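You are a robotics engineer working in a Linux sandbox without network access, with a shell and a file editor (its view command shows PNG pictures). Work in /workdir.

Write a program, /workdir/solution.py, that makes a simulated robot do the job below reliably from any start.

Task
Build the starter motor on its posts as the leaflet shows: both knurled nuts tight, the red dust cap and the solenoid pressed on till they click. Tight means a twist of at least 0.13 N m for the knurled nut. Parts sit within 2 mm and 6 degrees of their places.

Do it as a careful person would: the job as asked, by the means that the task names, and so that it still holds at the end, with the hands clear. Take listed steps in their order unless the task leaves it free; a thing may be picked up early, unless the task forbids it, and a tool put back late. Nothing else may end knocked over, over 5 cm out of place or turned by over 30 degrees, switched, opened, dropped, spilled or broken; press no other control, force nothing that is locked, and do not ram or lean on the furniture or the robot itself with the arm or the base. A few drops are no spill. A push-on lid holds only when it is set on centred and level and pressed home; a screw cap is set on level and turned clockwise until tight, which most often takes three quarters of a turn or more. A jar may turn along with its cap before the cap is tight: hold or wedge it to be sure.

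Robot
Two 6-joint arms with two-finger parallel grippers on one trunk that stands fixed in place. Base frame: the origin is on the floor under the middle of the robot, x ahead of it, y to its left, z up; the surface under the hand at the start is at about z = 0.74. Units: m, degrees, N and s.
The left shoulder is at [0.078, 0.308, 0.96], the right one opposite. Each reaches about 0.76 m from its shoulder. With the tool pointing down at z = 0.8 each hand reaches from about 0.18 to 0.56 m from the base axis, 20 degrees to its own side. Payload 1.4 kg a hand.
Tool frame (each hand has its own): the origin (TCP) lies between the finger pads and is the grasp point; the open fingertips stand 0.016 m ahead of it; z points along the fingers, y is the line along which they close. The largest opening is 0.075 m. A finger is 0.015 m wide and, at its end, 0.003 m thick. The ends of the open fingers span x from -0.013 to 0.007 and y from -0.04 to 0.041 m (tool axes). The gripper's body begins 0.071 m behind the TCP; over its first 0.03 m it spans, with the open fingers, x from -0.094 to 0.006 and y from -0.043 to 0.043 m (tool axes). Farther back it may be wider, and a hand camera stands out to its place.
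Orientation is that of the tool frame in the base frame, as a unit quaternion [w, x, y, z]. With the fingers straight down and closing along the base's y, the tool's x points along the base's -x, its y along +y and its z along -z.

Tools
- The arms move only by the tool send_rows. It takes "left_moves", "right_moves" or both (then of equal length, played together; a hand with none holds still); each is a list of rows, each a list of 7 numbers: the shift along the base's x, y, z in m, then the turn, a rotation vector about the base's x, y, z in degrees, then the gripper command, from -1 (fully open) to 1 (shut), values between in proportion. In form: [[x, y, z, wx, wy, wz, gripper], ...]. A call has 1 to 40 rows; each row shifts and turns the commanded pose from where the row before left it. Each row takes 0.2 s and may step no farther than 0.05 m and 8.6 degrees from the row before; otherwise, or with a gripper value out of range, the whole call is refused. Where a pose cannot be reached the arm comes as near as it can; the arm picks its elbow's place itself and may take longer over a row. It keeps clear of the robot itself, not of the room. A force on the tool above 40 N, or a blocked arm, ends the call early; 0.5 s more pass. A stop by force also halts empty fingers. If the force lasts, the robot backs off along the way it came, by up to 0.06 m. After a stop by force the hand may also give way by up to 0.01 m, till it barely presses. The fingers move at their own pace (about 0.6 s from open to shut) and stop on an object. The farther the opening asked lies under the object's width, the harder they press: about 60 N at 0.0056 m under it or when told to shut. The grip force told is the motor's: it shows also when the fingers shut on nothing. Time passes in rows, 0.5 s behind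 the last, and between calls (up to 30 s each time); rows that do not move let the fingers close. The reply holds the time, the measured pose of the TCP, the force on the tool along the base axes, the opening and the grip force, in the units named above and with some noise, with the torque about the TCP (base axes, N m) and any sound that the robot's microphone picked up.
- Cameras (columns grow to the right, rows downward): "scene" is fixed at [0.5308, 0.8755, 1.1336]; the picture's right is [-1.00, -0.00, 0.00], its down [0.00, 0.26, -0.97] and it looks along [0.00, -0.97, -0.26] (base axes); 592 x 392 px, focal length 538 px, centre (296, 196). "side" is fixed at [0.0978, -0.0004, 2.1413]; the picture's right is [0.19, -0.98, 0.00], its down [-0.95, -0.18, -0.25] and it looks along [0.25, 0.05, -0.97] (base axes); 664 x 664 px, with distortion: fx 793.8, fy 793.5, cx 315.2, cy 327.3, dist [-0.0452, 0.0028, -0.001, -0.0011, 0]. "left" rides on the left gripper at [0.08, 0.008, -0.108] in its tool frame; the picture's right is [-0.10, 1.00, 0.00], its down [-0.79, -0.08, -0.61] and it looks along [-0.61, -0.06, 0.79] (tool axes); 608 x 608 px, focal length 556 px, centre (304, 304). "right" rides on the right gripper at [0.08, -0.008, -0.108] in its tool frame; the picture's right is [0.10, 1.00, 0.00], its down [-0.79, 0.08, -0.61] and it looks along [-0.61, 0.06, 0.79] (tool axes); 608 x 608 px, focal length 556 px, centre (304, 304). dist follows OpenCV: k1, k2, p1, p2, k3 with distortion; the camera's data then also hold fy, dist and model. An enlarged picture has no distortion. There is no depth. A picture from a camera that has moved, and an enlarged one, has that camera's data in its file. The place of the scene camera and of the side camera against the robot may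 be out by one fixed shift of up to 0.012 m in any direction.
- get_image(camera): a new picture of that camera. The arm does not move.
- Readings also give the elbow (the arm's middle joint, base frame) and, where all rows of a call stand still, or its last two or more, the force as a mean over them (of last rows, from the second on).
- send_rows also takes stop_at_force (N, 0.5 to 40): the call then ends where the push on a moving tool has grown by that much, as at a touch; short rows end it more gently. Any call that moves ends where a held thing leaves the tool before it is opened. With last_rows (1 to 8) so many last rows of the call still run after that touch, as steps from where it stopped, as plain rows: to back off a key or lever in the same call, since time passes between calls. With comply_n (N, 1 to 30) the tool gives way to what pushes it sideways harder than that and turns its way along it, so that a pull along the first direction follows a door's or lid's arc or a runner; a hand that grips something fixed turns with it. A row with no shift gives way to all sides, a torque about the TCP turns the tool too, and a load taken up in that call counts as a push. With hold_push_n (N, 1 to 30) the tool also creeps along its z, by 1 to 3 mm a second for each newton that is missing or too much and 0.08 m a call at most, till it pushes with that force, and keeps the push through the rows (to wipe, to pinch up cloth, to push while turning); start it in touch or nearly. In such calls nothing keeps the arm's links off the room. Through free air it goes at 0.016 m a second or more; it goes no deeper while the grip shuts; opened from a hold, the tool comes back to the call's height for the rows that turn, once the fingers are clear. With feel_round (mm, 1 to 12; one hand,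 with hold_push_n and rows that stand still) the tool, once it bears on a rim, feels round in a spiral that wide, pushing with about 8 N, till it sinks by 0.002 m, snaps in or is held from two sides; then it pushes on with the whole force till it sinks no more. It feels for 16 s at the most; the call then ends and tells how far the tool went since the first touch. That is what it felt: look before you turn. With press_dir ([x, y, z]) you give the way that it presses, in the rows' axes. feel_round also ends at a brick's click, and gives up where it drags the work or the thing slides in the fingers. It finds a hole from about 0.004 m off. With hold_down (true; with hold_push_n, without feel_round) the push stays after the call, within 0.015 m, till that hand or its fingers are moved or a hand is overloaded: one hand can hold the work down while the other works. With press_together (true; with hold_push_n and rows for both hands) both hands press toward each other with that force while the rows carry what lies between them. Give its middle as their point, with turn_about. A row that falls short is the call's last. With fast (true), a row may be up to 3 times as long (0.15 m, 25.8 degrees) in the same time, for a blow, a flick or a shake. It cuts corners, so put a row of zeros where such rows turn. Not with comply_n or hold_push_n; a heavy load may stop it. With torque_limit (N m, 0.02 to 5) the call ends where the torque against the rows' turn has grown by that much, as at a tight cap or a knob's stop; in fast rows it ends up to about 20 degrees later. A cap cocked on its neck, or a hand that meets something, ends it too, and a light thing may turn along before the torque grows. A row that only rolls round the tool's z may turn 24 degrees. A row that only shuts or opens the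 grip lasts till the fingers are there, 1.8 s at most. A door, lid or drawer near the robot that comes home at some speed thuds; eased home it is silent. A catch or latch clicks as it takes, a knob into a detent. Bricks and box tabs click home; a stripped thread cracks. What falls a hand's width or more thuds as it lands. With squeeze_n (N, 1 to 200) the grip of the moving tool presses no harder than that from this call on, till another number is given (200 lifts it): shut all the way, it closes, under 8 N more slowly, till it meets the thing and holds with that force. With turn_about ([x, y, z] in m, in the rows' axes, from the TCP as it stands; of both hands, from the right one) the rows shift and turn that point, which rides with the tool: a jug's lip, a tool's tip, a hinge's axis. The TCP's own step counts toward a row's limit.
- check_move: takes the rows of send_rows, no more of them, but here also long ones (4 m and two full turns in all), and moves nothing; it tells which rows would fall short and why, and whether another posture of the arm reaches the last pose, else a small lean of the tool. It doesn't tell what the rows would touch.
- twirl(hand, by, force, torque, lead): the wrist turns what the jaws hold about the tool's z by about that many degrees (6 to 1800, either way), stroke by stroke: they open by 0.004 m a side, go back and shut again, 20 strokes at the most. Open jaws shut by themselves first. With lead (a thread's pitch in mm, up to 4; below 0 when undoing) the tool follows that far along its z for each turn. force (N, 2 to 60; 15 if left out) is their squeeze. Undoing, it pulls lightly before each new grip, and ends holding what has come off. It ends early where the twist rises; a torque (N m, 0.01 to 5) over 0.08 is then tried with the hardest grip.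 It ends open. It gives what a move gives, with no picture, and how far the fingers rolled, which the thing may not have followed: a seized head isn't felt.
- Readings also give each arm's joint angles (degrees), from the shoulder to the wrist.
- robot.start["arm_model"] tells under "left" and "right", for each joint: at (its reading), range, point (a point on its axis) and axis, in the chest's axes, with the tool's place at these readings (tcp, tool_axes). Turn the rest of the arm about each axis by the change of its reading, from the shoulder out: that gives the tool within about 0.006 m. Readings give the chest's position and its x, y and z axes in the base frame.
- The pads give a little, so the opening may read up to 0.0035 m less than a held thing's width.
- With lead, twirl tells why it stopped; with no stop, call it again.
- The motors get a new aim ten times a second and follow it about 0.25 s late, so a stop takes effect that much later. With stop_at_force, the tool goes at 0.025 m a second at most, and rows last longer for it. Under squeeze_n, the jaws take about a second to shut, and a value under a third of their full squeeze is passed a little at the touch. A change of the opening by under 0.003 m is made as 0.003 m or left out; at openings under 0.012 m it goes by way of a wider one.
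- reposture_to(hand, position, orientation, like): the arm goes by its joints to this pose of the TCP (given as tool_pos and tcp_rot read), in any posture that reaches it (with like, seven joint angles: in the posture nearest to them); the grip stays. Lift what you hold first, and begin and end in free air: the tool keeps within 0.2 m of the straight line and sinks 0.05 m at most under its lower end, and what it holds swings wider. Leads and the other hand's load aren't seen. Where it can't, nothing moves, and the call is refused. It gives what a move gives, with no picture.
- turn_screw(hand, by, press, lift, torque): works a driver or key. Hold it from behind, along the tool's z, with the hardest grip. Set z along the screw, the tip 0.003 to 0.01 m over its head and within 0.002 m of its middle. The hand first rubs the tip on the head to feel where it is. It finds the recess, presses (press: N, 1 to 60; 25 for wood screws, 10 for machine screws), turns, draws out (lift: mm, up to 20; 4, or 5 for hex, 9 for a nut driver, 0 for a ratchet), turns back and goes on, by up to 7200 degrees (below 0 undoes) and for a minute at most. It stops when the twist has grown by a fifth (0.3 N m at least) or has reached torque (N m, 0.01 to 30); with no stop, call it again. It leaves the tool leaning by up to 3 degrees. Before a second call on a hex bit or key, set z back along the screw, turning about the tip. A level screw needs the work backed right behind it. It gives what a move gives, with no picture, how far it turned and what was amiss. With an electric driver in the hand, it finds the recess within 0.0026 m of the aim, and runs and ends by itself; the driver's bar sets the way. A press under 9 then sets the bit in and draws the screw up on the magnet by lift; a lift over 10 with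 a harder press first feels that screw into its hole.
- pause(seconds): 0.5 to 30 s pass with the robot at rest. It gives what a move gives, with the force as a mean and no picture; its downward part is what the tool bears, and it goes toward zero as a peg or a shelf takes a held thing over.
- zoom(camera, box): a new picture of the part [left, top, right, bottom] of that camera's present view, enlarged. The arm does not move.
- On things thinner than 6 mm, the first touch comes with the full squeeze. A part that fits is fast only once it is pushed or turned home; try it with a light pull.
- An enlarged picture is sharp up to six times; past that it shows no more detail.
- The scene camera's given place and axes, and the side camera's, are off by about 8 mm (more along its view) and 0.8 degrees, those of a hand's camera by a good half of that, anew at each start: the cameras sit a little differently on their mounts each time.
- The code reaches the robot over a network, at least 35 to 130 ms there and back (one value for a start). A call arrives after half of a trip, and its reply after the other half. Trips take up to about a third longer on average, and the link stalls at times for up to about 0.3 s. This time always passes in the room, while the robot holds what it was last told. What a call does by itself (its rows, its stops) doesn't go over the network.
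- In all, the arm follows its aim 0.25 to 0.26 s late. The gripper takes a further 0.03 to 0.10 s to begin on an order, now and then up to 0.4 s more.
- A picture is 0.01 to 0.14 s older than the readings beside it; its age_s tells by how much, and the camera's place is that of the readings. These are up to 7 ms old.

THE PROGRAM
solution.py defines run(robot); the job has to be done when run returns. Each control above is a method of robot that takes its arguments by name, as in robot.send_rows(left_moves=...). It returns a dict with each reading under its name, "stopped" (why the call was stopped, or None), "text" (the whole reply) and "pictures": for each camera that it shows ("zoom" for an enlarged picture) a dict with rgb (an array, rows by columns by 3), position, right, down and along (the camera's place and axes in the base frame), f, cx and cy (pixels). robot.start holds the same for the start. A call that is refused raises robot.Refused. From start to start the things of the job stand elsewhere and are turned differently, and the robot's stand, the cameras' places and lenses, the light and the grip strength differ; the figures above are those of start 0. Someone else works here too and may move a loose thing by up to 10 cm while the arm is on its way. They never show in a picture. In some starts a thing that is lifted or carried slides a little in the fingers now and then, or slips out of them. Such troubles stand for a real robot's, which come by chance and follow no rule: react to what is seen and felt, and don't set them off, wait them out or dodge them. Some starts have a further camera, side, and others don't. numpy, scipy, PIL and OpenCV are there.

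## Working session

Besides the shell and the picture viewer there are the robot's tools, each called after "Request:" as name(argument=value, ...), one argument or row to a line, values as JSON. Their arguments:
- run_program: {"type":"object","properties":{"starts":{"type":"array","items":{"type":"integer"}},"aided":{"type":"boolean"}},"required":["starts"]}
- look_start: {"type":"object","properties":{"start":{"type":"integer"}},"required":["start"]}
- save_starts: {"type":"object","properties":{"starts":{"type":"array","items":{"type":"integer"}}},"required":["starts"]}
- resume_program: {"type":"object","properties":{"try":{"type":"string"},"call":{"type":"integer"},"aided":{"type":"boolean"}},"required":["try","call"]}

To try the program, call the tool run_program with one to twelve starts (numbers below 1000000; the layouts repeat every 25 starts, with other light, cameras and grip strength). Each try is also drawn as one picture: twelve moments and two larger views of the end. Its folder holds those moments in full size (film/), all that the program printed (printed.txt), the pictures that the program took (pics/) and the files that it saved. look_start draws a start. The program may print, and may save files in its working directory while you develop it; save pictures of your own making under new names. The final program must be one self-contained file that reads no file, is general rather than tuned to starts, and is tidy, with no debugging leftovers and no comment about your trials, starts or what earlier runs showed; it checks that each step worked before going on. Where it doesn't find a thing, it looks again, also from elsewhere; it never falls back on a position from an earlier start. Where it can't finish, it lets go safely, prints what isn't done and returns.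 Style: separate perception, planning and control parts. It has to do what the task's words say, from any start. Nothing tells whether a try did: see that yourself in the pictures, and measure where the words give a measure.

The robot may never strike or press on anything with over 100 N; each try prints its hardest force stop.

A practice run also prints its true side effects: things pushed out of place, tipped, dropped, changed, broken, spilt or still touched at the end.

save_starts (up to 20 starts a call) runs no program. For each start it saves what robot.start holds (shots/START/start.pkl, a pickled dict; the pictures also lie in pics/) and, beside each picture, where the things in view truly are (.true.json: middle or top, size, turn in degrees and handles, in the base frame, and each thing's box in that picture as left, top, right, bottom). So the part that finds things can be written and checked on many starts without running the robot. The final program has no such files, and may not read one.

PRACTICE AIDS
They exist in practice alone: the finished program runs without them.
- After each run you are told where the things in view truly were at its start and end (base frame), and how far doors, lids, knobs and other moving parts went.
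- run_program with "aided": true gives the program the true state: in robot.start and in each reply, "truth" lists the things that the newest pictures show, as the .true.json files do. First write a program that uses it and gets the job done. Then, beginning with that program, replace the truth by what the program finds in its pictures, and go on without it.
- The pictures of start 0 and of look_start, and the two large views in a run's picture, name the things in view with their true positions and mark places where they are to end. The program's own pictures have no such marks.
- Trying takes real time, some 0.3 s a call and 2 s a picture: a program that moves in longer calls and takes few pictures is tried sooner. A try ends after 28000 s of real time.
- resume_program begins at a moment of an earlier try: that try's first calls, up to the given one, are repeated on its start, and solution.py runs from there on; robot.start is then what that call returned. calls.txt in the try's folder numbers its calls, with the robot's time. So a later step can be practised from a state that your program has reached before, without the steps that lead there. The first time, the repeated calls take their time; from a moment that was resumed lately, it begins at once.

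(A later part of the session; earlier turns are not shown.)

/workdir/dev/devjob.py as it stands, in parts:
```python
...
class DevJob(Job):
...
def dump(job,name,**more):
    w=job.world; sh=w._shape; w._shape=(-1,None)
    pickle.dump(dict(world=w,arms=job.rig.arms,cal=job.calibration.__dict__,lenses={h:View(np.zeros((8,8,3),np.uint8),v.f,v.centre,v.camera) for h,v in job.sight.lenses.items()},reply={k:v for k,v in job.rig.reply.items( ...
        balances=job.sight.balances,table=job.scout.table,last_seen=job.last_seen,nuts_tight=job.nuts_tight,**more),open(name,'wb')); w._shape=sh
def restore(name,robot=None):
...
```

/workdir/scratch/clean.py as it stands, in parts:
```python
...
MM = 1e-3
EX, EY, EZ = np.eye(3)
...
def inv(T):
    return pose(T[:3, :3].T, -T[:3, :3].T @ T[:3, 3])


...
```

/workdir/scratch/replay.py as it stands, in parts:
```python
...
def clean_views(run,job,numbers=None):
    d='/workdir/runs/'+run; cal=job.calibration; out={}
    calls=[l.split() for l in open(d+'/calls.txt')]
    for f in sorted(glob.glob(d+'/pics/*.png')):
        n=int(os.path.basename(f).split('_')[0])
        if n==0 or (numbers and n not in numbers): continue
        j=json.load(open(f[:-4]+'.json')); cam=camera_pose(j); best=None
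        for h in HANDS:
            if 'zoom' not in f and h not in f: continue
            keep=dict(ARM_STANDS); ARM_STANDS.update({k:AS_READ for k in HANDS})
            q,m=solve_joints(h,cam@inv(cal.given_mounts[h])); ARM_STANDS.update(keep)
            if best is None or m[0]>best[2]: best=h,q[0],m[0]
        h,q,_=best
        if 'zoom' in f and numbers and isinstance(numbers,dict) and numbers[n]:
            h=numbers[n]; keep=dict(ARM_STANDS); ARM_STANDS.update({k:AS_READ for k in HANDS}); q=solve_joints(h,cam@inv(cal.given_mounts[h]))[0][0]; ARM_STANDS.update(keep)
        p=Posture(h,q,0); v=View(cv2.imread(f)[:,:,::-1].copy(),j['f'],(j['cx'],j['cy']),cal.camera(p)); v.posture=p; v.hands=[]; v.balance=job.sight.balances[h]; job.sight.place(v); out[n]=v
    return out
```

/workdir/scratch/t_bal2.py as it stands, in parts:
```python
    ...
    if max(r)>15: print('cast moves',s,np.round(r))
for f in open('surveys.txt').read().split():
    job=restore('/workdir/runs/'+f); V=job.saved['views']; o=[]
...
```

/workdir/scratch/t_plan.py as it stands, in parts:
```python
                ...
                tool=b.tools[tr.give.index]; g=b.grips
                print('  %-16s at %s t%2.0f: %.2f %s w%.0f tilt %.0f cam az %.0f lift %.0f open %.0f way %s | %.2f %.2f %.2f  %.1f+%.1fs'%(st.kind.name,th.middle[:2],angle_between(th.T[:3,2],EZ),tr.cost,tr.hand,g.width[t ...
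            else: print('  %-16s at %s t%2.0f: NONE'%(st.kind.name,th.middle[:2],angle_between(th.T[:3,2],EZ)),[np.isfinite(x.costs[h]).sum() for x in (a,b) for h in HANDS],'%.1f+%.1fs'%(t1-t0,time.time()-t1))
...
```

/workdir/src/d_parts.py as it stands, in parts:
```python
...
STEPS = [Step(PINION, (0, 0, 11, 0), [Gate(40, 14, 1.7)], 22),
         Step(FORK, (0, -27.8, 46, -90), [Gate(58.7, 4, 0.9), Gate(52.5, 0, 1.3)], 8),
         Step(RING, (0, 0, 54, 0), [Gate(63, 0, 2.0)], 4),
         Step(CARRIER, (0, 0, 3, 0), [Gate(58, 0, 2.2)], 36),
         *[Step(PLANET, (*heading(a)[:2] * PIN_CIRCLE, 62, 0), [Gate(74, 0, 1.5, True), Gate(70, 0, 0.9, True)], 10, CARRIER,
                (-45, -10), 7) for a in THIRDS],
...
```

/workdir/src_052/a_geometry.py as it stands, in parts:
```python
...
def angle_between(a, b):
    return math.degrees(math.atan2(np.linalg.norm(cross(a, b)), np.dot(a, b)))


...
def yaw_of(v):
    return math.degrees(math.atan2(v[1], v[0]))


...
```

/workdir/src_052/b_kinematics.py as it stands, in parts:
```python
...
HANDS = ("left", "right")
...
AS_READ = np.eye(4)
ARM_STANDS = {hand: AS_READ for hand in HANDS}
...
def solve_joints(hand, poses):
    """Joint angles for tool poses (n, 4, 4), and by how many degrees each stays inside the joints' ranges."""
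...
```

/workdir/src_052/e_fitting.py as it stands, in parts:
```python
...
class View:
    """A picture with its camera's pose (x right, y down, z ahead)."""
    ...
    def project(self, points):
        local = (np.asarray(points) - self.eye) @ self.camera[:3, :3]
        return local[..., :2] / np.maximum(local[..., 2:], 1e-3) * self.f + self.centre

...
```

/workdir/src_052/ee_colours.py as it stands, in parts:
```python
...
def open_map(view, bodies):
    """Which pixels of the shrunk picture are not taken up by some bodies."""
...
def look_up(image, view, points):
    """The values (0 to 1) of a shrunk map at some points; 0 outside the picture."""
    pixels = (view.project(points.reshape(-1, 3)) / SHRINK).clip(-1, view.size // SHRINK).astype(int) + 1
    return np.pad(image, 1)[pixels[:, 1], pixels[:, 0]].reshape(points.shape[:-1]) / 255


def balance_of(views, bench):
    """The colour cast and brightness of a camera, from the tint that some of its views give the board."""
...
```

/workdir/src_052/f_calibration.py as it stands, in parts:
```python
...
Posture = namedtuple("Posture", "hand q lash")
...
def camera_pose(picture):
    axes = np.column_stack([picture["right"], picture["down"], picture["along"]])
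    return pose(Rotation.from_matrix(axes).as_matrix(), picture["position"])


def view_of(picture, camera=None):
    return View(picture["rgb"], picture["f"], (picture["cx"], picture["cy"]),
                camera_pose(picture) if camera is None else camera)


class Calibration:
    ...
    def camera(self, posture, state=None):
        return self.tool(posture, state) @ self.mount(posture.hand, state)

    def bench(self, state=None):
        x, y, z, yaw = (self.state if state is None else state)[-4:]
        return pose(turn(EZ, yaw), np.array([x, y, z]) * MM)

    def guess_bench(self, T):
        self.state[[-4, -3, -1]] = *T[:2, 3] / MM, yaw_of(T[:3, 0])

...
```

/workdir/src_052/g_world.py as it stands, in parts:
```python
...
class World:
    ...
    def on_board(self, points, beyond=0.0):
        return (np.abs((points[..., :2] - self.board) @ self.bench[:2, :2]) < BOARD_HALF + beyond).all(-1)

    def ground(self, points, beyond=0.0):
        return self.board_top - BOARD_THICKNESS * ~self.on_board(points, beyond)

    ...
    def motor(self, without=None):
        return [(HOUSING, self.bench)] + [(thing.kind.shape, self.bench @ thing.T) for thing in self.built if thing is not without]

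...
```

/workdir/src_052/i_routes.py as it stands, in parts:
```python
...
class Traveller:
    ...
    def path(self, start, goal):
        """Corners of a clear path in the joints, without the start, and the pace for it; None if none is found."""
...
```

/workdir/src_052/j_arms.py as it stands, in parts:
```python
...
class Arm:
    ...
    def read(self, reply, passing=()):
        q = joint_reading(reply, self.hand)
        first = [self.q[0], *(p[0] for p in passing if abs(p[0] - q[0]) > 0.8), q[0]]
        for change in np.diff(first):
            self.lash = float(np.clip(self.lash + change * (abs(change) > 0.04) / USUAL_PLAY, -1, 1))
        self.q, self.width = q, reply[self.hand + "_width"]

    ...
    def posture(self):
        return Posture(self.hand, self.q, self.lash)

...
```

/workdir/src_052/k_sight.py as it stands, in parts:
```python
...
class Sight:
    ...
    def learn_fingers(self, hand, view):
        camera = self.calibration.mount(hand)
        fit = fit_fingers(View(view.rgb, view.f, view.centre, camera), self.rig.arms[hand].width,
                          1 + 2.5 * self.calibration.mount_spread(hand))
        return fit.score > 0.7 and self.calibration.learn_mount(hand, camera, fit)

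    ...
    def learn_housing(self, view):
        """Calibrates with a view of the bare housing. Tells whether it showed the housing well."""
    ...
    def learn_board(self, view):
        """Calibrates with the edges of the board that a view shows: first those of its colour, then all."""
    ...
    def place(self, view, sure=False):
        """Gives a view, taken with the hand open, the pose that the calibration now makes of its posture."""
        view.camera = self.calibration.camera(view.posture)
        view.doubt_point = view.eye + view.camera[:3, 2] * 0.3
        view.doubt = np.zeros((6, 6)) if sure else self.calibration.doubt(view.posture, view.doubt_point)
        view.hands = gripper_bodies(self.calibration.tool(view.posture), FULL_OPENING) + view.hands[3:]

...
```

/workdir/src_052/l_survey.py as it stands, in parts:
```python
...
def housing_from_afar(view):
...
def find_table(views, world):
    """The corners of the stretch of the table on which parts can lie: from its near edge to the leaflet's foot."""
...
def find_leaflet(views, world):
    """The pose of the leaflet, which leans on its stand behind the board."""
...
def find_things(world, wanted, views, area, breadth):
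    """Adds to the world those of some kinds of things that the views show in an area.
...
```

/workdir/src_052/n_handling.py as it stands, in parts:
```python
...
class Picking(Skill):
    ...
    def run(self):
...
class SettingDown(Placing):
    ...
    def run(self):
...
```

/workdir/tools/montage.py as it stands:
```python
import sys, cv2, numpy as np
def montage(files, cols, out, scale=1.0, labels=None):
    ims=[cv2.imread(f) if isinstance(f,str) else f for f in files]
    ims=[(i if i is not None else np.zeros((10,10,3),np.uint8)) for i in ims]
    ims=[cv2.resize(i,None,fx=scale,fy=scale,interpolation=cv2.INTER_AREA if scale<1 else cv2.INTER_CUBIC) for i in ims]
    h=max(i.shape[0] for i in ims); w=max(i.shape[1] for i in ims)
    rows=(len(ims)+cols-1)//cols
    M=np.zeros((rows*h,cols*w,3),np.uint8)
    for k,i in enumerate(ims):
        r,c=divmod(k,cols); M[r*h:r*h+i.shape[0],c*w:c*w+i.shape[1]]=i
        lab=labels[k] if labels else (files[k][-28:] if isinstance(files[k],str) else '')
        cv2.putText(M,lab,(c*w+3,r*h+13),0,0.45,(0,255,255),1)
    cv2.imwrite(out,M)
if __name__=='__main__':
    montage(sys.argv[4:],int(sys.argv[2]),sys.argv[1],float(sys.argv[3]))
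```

View /workdir/scratch/o.png

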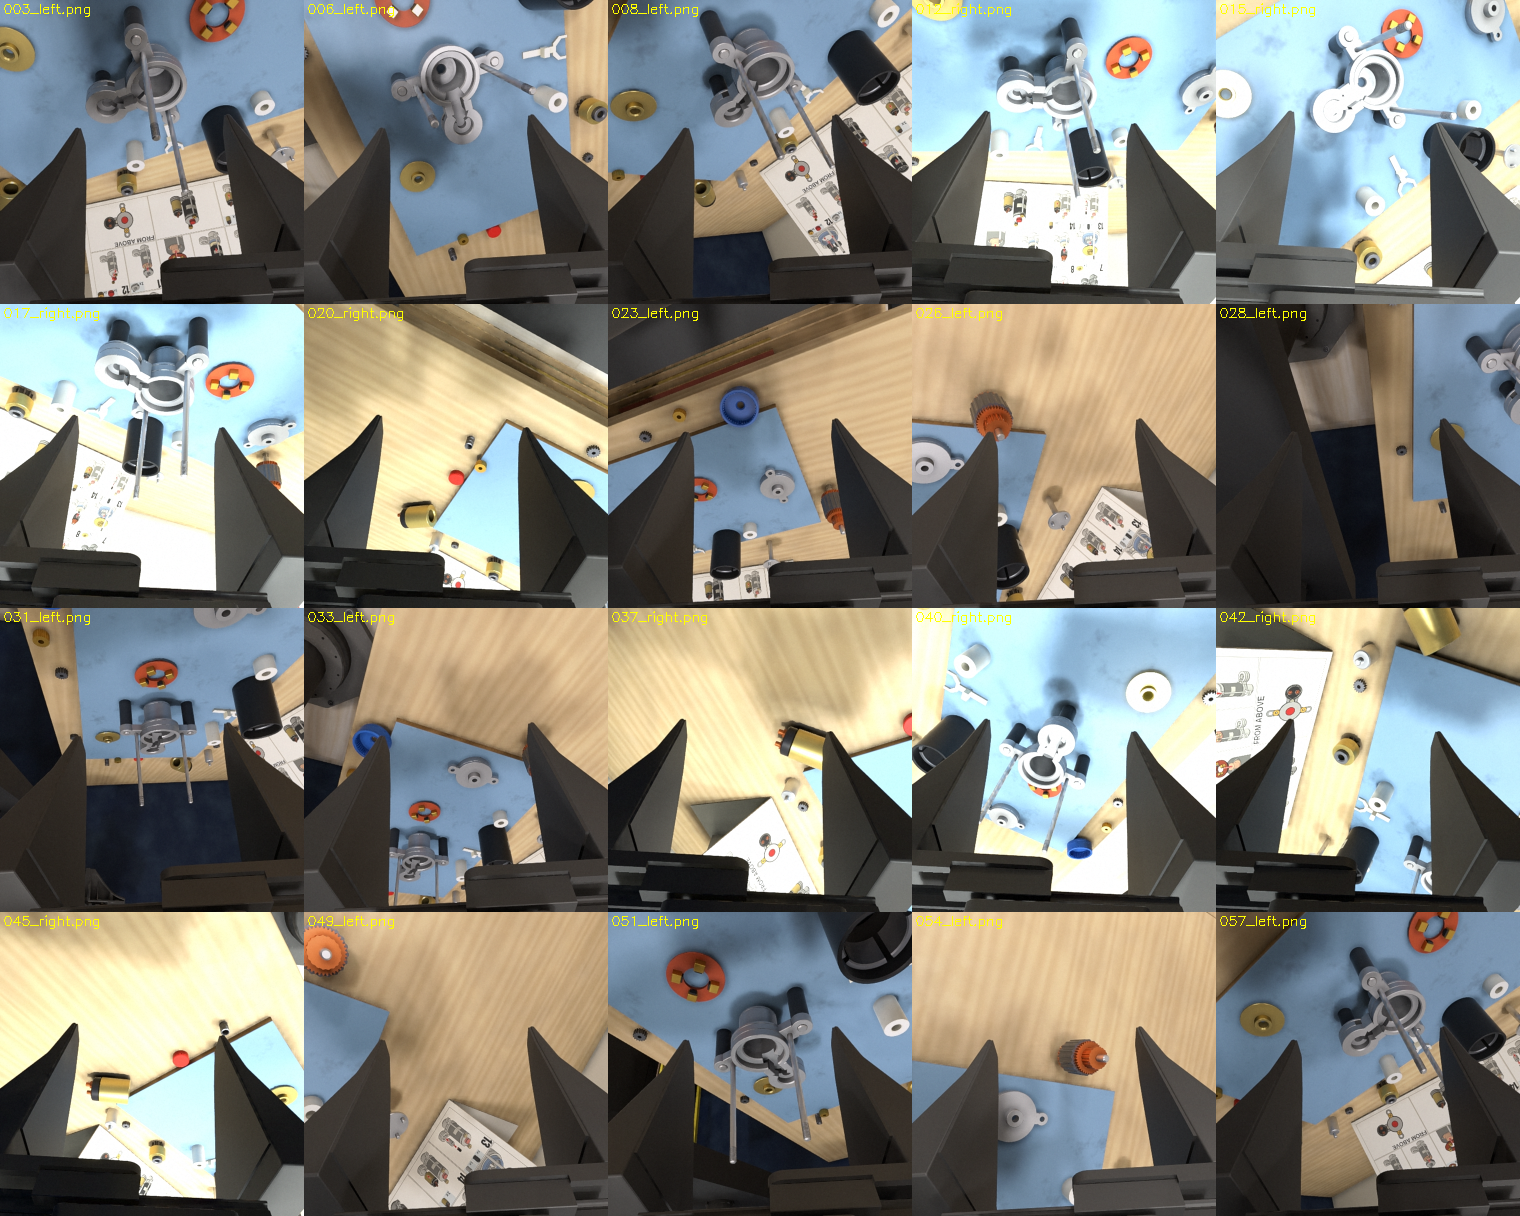

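```bash
cd /workdir/scratch; cat >> replay.py <<'E'

class Dummy:
    Refused=Exception
def replayed(run,upto=None,quiet=True):
    """job after calibration and survey tour, from a clean run's pictures; returns job and all later views (numbered)"""
    s=int(run.split('start')[1]); r=Dummy(); r.start=pickle.load(open(f'/workdir/shots/{s}/start.pkl','rb'))
    job=DevJob(r); sight,cal,w=job.sight,job.calibration,job.world
    if quiet: devnote.HOOK[0]=lambda *a,**k:None
    else: devnote.HOOK[0]=lambda tag,*a,**k:print('  ',tag,{x:(y.scores if x=='fit' else np.r_[y[:3]/MM,np.degrees(y[3:])] if x=='moved' else y) for x,y in k.items()})
    cal.guess_bench(housing_from_afar(view_of(r.start['pictures']['scene'])).T); w.bench=cal.bench()
    for h in HANDS: sight.learn_fingers(h,sight.lenses[h])
    fs=[f for f in sorted(glob.glob(f'/workdir/runs/{run}/pics/*.png')) if '/000_' not in f]; last=[None]
    def load(f):
        j=json.load(open(f[:-4]+'.json')); cam=camera_pose(j); opts=[]; keep=dict(ARM_STANDS); ARM_STANDS.update({k:AS_READ for k in HANDS})
        for h in HANDS:
            if 'zoom' in f or h in f: q,m=solve_joints(h,cam@inv(cal.given_mounts[h])); opts.append((min(m[0],5)+0.1*(h==last[0]),h,q[0]))
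        ARM_STANDS.update(keep); _,h,q=max(opts,key=lambda o:o[0]); last[0]=h
        p=Posture(h,q,0); v=View(cv2.imread(f)[:,:,::-1].copy(),j['f'],(j['cx'],j['cy']),cal.camera(p)); v.posture=p; v.hands=[]; v.balance=sight.balances.get(h); v.n=int(os.path.basename(f)[:f.rfind('_')-f.rfind('/')-1]); sight.place(v); return v
    V=[]
    for h in HANDS:
        vs=[]; found=0
        while found<3 and len(vs)<6:
            v=load(fs.pop(0)); vs.append(v); sight.learn_fingers(h,v); found+=sight.learn_housing(v); w.bench=cal.bench()
        sight.balances[h]=balance_of(vs,w.bench)
        for v in vs: v.balance=sight.balances[h]; sight.learn_board(v)
        V+=vs
    for _ in range(13):
        v=load(fs.pop(0)); V.append(v); sight.learn_housing(v); sight.learn_board(v); w.bench=cal.bench()
    for v in V: sight.place(v)
    w.leaflet,job.scout.table=find_leaflet(V,w),find_table(V,w)
    return job,V,[load(f) for f in fs[:upto]]
def listing(w): return ', '.join('%s %.2f %s t%.0f'%(t.kind.name,t.score,(t.middle/MM).round().astype(int),angle_between(t.T[:3,2],EZ)) for t in w.loose)
E
cat > t_94.py <<'E'
from replay import *
job,V,R=replayed('052_start94',0); w=job.world
print(job.sight.balances,(w.bench[:3,3]/MM),'board',w.board,'leaflet',w.leaflet[:3,3],yaw_of(w.leaflet[:3,0]),job.scout.table)
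k,h=find_things(w,[s.kind for s in STEPS],V,job.scout.table,1); print([x.name for x in k],listing(w))
for f in open('surveys.txt').read().split():
    j=restore('/workdir/runs/'+f); print(f[4:12],'%.2f %.2f'%tuple(b[2] for b in j.sight.balances.values()),(j.world.leaflet[:2,3]-j.world.board).round(3)*1000,end='; ')
E
python3 t_94.py
```

```text
{'left': array([-0.02, -0.04,  5.05], dtype=float32), 'right': array([-0.05, -0.16,  5.47], dtype=float32)} [420.47  55.36 753.22] board [0.45 0.04] leaflet [0.6  0.   0.74] -0.11968763644582939 [[ 0.23 -0.45]
 [ 0.75  0.53]]
['pinion drive', 'planet carrier', 'solenoid plunger'] field frame 0.78 [564 116 792] t0, dust cap 0.74 [ 438 -249  746] t0, armature 0.63 [503 353 791] t0, solenoid 0.79 [ 570 -278  761] t90, ring gear 0.75 [273 270 757] t16, brush plate 0.74 [401 138 759] t0, end bracket 0.76 [440 269 764] t0, gear cover plate 0.66 [346 -82 759] t0, shift fork 0.70 [561  36 760] t0, planet gear 0.91 [274 115 744] t0, knurled nut 0.89 [ 380 -231  758] t0, knurled nut 0.85 [258 184 746] t0, return spring 0.75 [ 354 -264  751] t0, planet gear 0.74 [ 278 -108  744] t0, planet gear 0.32 [ 545 -242  749] t90
start11/ 4.93 4.95 [233. -18.]; start12/ 4.91 4.96 [247. -10.]; start16/ 5.19 4.98 [247.  39.]; start17/ 5.05 5.12 [249. -40.]; start18/ 5.15 5.18 [267. -11.]; start19/ 4.97 4.99 [264. -27.]; start20/ 4.84 4.96 [221. -33.]; start21/ 4.97 5.04 [228. -16.]; start23/ 4.91 4.85 [239.  20.]; start8/f 4.89 5.03 [265.  21.]; start112 5.01 5.05 [248. -12.]; start31/ 5.00 5.01 [250. -22.]; start33/ 5.01 5.04 [265.  17.]; start36/ 5.00 4.96 [247. -14.]; start38/ 5.04 5.06 [263.  59.]; start39/ 5.11 5.15 [221.   6.]; start41/ 5.02 5.11 [246.  49.]; start42/ 4.92 4.95 [248. -41.]; start43/ 5.07 5.10 [268. -29.]; start44/ 5.00 5.09 [262.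 -35.]; start47/ 5.12 4.96 [248.   8.]; start48/ 5.18 5.03 [236.  20.]; start25/ 4.94 4.95 [258.  53.]; start26/ 5.10 5.28 [270.  23.]; start27/ 5.14 5.13 [258. -11.]; start28/ 5.04 4.86 [256.  43.]; start29/ 5.17 5.13 [254. -52.]; start30/ 4.99 4.96 [261.  20.]; start32/ 4.92 5.09 [260.  25.]; start34/ 4.93 4.95 [272.  37.]; start35/ 5.06 4.98 [277.  32.]; start40/ 4.97 5.25 [270.  -8.]; start45/ 4.96 4.97 [224. -11.]; start46/ 5.17 5.18 [227. -35.]; start56/ 4.93 5.09 [251.  -6.]; start58/ 5.06 5.04 [267.   9.]; start61/ 4.81 4.93 [247. -13.]; start63/ 4.97 4.94 [261.  51.]; start64/ 5.11 5.12 [223.   1.]; start66/ 5.02 4.89 [250.  49.]; start67/ 4.92 5.04 [228. -43.]; start68/ 4.96 4.99 [269. -28.]; start69/ 4.98 5.16 [263. -31.]; start72/ 4.90 5.04 [248.   8.]; start73/ 4.93 4.98 [234.  15.]; start74/ 5.00 4.99 [272.  22.]; start50/ 4.98 4.92 [264.  59.]; start52/ 5.10 5.17 [257. -14.]; start59/ 5.06 5.04 [272.  37.]; start65/ 4.99 5.15 [273. -21.]; start70/ 5.10 5.06 [220. -11.]; start71/ 5.19 5.09 [229. -15.]; start76/ 4.96 5.01 [269.  15.]; start78/ 5.13 5.08 [250.  24.]; start79/ 5.16 5.13 [253. -53.]; start81/ 5.13 5.08 [252. -18.]; start84/ 5.09 5.07 [270.  35.]; start86/ 4.86 4.92 [219. -16.]; start89/ 5.06 4.67 [223.  13.]; 
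```

```bash
cd /workdir/scratch; cat > t_94c.py <<'E'
from replay import *
job,V,R=replayed('052_start94',None); w=job.world
pickle.dump(0,open('x.pkl','wb')); dump(job,'sv94.pkl',views=V,kinds=[s.kind for s in STEPS],area=job.scout.table,rest=R)
xs,ys=np.meshgrid(np.arange(-0.14,0.14,0.005),np.arange(-0.4,0.4,0.005)); xy=w.board+np.c_[xs.ravel(),ys.ravel()]; P=np.c_[xy,w.ground(xy)]
for v in V:
    free=look_up(open_map(v,w.motor()),v,P)>0.5; u=v.project(P[free]).astype(int); c=v.rgb[u[:,1],u[:,0]]
    b=c[w.on_board(P[free],-0.01)]; d=c[~w.on_board(P[free],0.015)]
    if v.posture.hand=='right' or v.n<9: print(v.n,v.posture.hand[0],'board',*(np.percentile(b,q,axis=0) for q in (10,50,90)),'wood',*(np.percentile(d,q,axis=0) for q in (10,50,90) if len(d)>9))
r=np.vstack([v.rgb.reshape(-1,3) for v in V if v.posture.hand=='right'])
for k in range(3): print(np.bincount(r[:,k],minlength=256)[[200,210,220,230,240,245,248,250,251,252,253,254,255]])
E
python3 t_94c.py
```

```text
3 l board [85. 85. 90.] [124. 148. 174.] [137. 164. 193.] wood [25.4 19.4  6. ] [106.5  87.   46.5] [151.  128.   95.9]
6 l board [72.3 88.  96. ] [119. 144. 170.] [144. 169. 199.] wood [57. 49. 45.] [174. 147. 111.] [187.  157.9 121. ]
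8 l board [ 98. 109. 125.] [123. 147. 172.] [136. 165. 195.] wood [51.9 37.  19. ] [160. 137. 102.] [175. 149. 115.]
12 r board [143. 174. 188.] [192. 239. 254.] [214. 255. 255.] wood [176.1 152.6 119.2] [254.  254.  201.5] [255. 255. 216.]
15 r board [121. 153. 181.] [185. 231. 253.] [210. 250. 255.] wood [212.4 188.  140.4] [250. 224. 172.] [255.  235.4 182. ]
17 r board [150. 155. 165.] [205. 252. 254.] [221. 255. 255.] wood [98.  94.2 93.2] [253. 248. 191.] [255. 255. 229.]
20 r board [180. 229. 253.] [197. 250. 255.] [205. 255. 255.] wood [202.  164.  118.2] [254. 238. 184.] [255. 254. 199.]
37 r board [202. 253. 253.] [204. 255. 255.] [206. 255. 255.] wood [190.3 166.  111.3] [218. 195. 149.] [255. 254. 210.]
40 r board [140. 175. 195.] [194. 241. 254.] [225. 255. 255.] wood [54. 51. 46.] [255. 254. 206.] [255.  255.  234.4]
42 r board [44. 49. 53.] [176. 225. 253.] [193. 238. 255.] wood [116.2 102.   57. ] [173. 154. 114.] [203. 182. 139.]
45 r board [200. 250. 252.] [220. 255. 255.] [229. 255. 255.] wood [234.6 208.4 159.4] [255. 255. 214.] [255. 255. 226.]
[ 17878  16831   8986   6139   5418   5356   5774   7942  14795  35839  78983 134082 442619]
[  8951   9218  10467  15969  17610  17109  18839  19770  25898  46210  89690 143869 450889]
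[ 10063  11338  11259   9020   6644   6764   7376  10279  17394  40244  86135 142138 451635]
```

```bash
cd /workdir/runs/052_start99; python3 - <<'E'
import json,glob,numpy as np
from PIL import Image
calls=[l.split() for l in open('calls.txt')]
pc=[c for c in calls if c[3] in('get_image','zoom')]
fs=[f for f in sorted(glob.glob('pics/*.json')) if '/000_' not in f]
out=[]
for c,f in zip(pc,fs):
    j=json.load(open(f))
    if c[3]!='zoom': continue
    w,h=Image.open(f[:-5]+'.png').size
    p=np.array(j['position']); d=np.array(j['along'])+np.array(j['right'])*(w/2-j['cx'])/j['f']+np.array(j['down'])*(h/2-j['cy'])/j['f']
    x=p+d*(0.755-p[2])/d[2]
    out.append('%s t%.0f %s'%(f[5:8],float(c[1]),(x[:2]*1000).round().astype(int)))
print('; '.join(out))
E
```

```text
064 t119 [ 650 -207]; 066 t122 [ 657 -199]; 071 t139 [ 818 -374]; 086 t169 [506 -64]; 090 t172 [506 -64]; 106 t189 [505 -63]; 130 t264 [493 -13]; 148 t291 [662 102]; 151 t295 [631  87]; 160 t312 [649 102]; 162 t316 [658  89]; 188 t362 [622  84]; 190 t364 [631  80]; 203 t394 [493 -13]; 219 t424 [635  85]; 221 t428 [662  96]; 226 t448 [717  59]; 232 t460 [493 -13]; 249 t488 [625  88]; 251 t492 [655 100]; 260 t506 [718  87]; 262 t509 [738  68]; 267 t526 [492 -14]; 283 t554 [618  67]; 285 t556 [603  92]; 293 t574 [635  59]; 295 t576 [634  57]; 321 t622 [263 407]; 323 t625 [268 425]; 325 t634 [626  83]; 327 t637 [644  80]; 332 t656 [493 -14]; 347 t679 [279 161]; 349 t682 [278 174]; 387 t751 [655  95]; 389 t753 [660  99]; 398 t769 [665  87]; 400 t771 [666  88]; 404 t787 [493 -14]; 420 t810 [268 163]; 422 t814 [270 142]; 453 t872 [731 117]; 455 t873 [737 118]; 457 t880 [649  90]; 459 t882 [631  94]
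```

```bash
cd /workdir/runs/052_start99/pics; python3 /workdir/tools/montage.py /workdir/scratch/o.png 4 0.55 148_zoom.png 151_zoom.png 160_zoom.png 162_zoom.png 188_zoom.png 190_zoom.png 221_zoom.png 226_zoom.png 260_zoom.png 389_zoom.png 400_zoom.png 457_zoom.png
```

```text
(no output)
```

View /workdir/scratch/o.png

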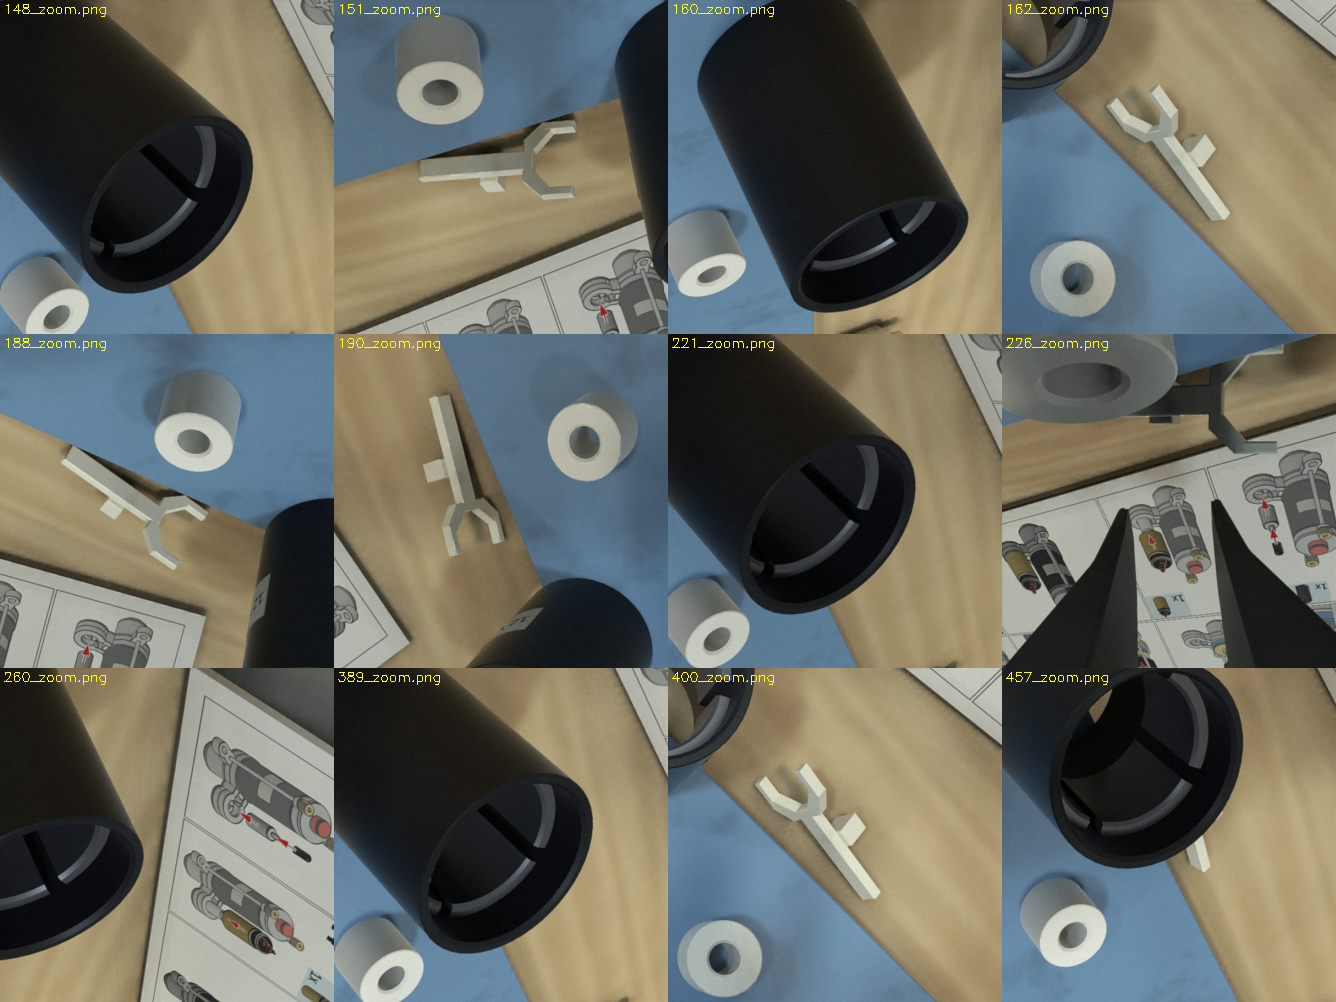

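```bash
cd /workdir; wc -l src/*.py solution.py; cat src/ee_colours.py
```

```text
   106 src/a_geometry.py
    89 src/b_kinematics.py
   300 src/c_solids.py
   173 src/d_parts.py
     2 src/devnote.py
   274 src/e_fitting.py
   121 src/ee_colours.py
   132 src/f_calibration.py
   281 src/g_world.py
   383 src/h_grasps.py
   343 src/i_routes.py
   289 src/j_arms.py
   255 src/k_sight.py
   331 src/l_survey.py
   119 src/m_mover.py
   133 src/mm_scout.py
   194 src/n_handling.py
   435 src/o_insertion.py
   215 src/p_job.py
  4162 solution.py
  8337 total
from e_fitting import *

# For each paint its tint (log red and log blue against green), how far that spreads, and the range of its log
# brightness, all as a camera shows them once its balance has been set by the board.
PAINTS = {"board": (-0.165, 0.2, 0.04, -0.6, 0.35), "wood": (0.167, -0.2, 0.04, -0.6, 0.4),
          "white": (0.04, 0.02, 0.07, -0.25, 1), "steel": (0.035, 0.05, 0.1, -0.6, 1), "dark": (0.02, 0.07, 0.13, -1.7, 0),
          "black": (0, 0.1, 0.13, -3, -0.9), "brass": (0.15, -0.44, 0.11, -1.1, 1), "gold": (0.27, -0.68, 0.16, -1.2, 1),
          "copper": (0.6, -0.43, 0.17, -1.5, 1), "brown": (0.75, -0.28, 0.13, -1.3, 1), "blue": (-0.46, 0.62, 0.15, -1.6, 1),
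          "red": (1.15, 0, 0.25, -1.7, 1)}
SHRINK = 2


def tints(view):
    """Log red and log blue against green, and log brightness, of the shrunk picture."""
    image = cv2.resize(view.rgb, None, fx=1 / SHRINK, fy=1 / SHRINK, interpolation=cv2.INTER_AREA)
    r, g, b = np.log(image.astype(np.float32) + 12).transpose(2, 0, 1)
    return np.dstack([r - g, b - g, (r + g + b) / 3])


def likeness(colours, paint):
    """How much some tints are like a paint, from 0 to 1."""
    red, blue, spread, darkest, brightest = PAINTS[paint]
    r, b, light = colours.transpose(2, 0, 1)
    return np.exp(-0.5 * (((r - red) ** 2 + (b - blue) ** 2) / spread ** 2 + ((light - light.clip(darkest, brightest)) / 0.15) ** 2))


def paint_map(view, paint):
    """How surely each pixel of the shrunk picture shows a paint rather than the ground or something else."""
    if paint not in view.paint_maps:
        colours = tints(view) - view.balance
        mine, ground = likeness(colours, paint), sum(likeness(colours, name) for name in ("board", "wood") if name != paint)
        view.paint_maps[paint] = (mine / (mine + 3 * ground + 0.08) * 255).astype(np.uint8)
    return view.paint_maps[paint]


def open_map(view, bodies):
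    """Which pixels of the shrunk picture are not taken up by some bodies."""
    mask = np.full(tuple(view.size[::-1] // SHRINK), 255, np.uint8)
    for shape, T in [*bodies, *view.hands]:
        for points in shape.hulls():
            points = apply(T, points)
            points = points[(points - view.eye) @ view.camera[:3, 2] > 0.01]
            if len(points) > 2:
                cv2.fillConvexPoly(mask, cv2.convexHull((view.project(points) / SHRINK).clip(-9000, 9000).astype(np.int32)), 0)
    return cv2.erode(mask, np.ones((3, 3), np.uint8))


def look_up(image, view, points):
    """The values (0 to 1) of a shrunk map at some points; 0 outside the picture."""
    pixels = (view.project(points.reshape(-1, 3)) / SHRINK).clip(-1, view.size // SHRINK).astype(int) + 1
    return np.pad(image, 1)[pixels[:, 1], pixels[:, 0]].reshape(points.shape[:-1]) / 255


def balance_of(views, bench):
    """The colour cast and brightness of a camera, from the tint that some of its views give the board."""
    shares = np.array(list(itertools.product(np.linspace(-0.9, 0.9, 30), repeat=2)))
    points, colours = apply(bench, BOARD_MIDDLE + shares * BOARD_HALF @ np.eye(2, 3)), []
    for view in views:
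        shown = look_up(open_map(view, [(HOUSING, bench)]), view, points) > 0.5
        columns, rows = (view.project(points[shown]) / SHRINK).astype(int).T
        colours.append(tints(view)[rows, columns])
    return np.median(np.vstack(colours), 0) - np.float32([*PAINTS["board"][:2], 0])


def paints_seen(kind, T, views, occluders):
    """For each paint of a part at a pose: how surely the views show it at points where they should.

    Steel walls are left out, since they only mirror the ground."""
    shape, seen = kind.shape, {}
    for view in views:
        eye = apply(inv(T), view.eye)
        depth, solid = shape.cast(eye, shape.bulk())
        met = np.isfinite(depth)
        local = eye + (shape.bulk()[met] - eye) * depth[met, None]
        paints = np.array(shape.paints)[solid[met]]
        if kind is FRAME:
            paints[LABEL.covers(local)] = "white"
        points = apply(T, local)
        shown = view.shows(view.project(points)) & ~hidden(view.eye, points, [*occluders, *view.hands])
        shown &= (paints != "steel") | (shape.distance(local + T[2, :3] * MM) > 0.4 * MM)
        for paint in set(paints[shown].tolist()):
            seen.setdefault(paint, []).extend(look_up(paint_map(view, paint), view, points[shown & (paints == paint)]))
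    return list(seen.values())


def paint_share(kind, T, views, occluders):
    """How much of what the views would show of a part at a pose has that part's paints."""
    return np.mean(sum(paints_seen(kind, T, views, occluders), []) or 0.0)


def least_paint_share(kind, T, views, occluders):
    """The same for that one of its main paints which shows the least."""
    seen = paints_seen(kind, T, views, occluders)
    return min((np.mean(values) for values in seen if len(values) > 0.3 * max(map(len, seen))), default=0.0)


def label_turn(fit, views, occluders):
    """The turn that brings the label of a fitted field frame to where some views show it, whether the frame has to go
    end for end as well, and whether the views leave no doubt of that turn."""
    turns, heights = np.arange(-180, 180, 3), np.arange(19.5, 61) * MM
    normals = np.array([heading(LABEL.middle + a) for a in turns])
    votes = np.zeros((len(turns), len(heights)))
    for view, T in zip(views, fit.seen_at):
        points = apply(T, normals[:, None] * LABEL.r + np.outer(heights, EZ))
        facing = ((view.eye - points) * (normals @ T[:3, :3].T)[:, None]).sum(2) / np.linalg.norm(view.eye - points, axis=2)
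        pixels = view.project(points)
        shown = (facing > 0.15) & view.shows(pixels)
        shown[shown] = ~hidden(view.eye, points[shown], [*occluders, *view.hands])
        columns, rows = pixels.clip(0, view.size - 1).astype(int).transpose(2, 0, 1)
        light = np.log(view.rgb[rows, columns].mean(2) + 12)
        plain = shown & (np.abs(heights - FRAME.height / 2) > 14 * MM)
        light -= (light * plain).sum(1, keepdims=True) / np.maximum(plain.sum(1, keepdims=True), 1)
        votes += np.clip(4 * light - 1, -1, 1) * shown * facing * (plain.sum(1, keepdims=True) > 2)
    band = (heights > LABEL.z0) & (heights < LABEL.z1)
    windows = np.abs(wrap(turns[:, None] - turns)) < LABEL.half
    ways = [windows @ votes[:, rows].mean(1) - 0.01 * np.abs(turns) for rows in (band, band[::-1])]
    likelier = int(fit.T[2, 2] < -0.7)
    flip = 1 - likelier if ways[1 - likelier].max() > 1.1 * max(ways[likelier].max(), 0) + 0.3 else likelier
    merits = ways[flip]
    best = turns[merits.argmax()]
    return best, flip, merits.max() > max(merits[np.abs(wrap(turns - best)) > 10].max() + 0.5, 0.5)
```

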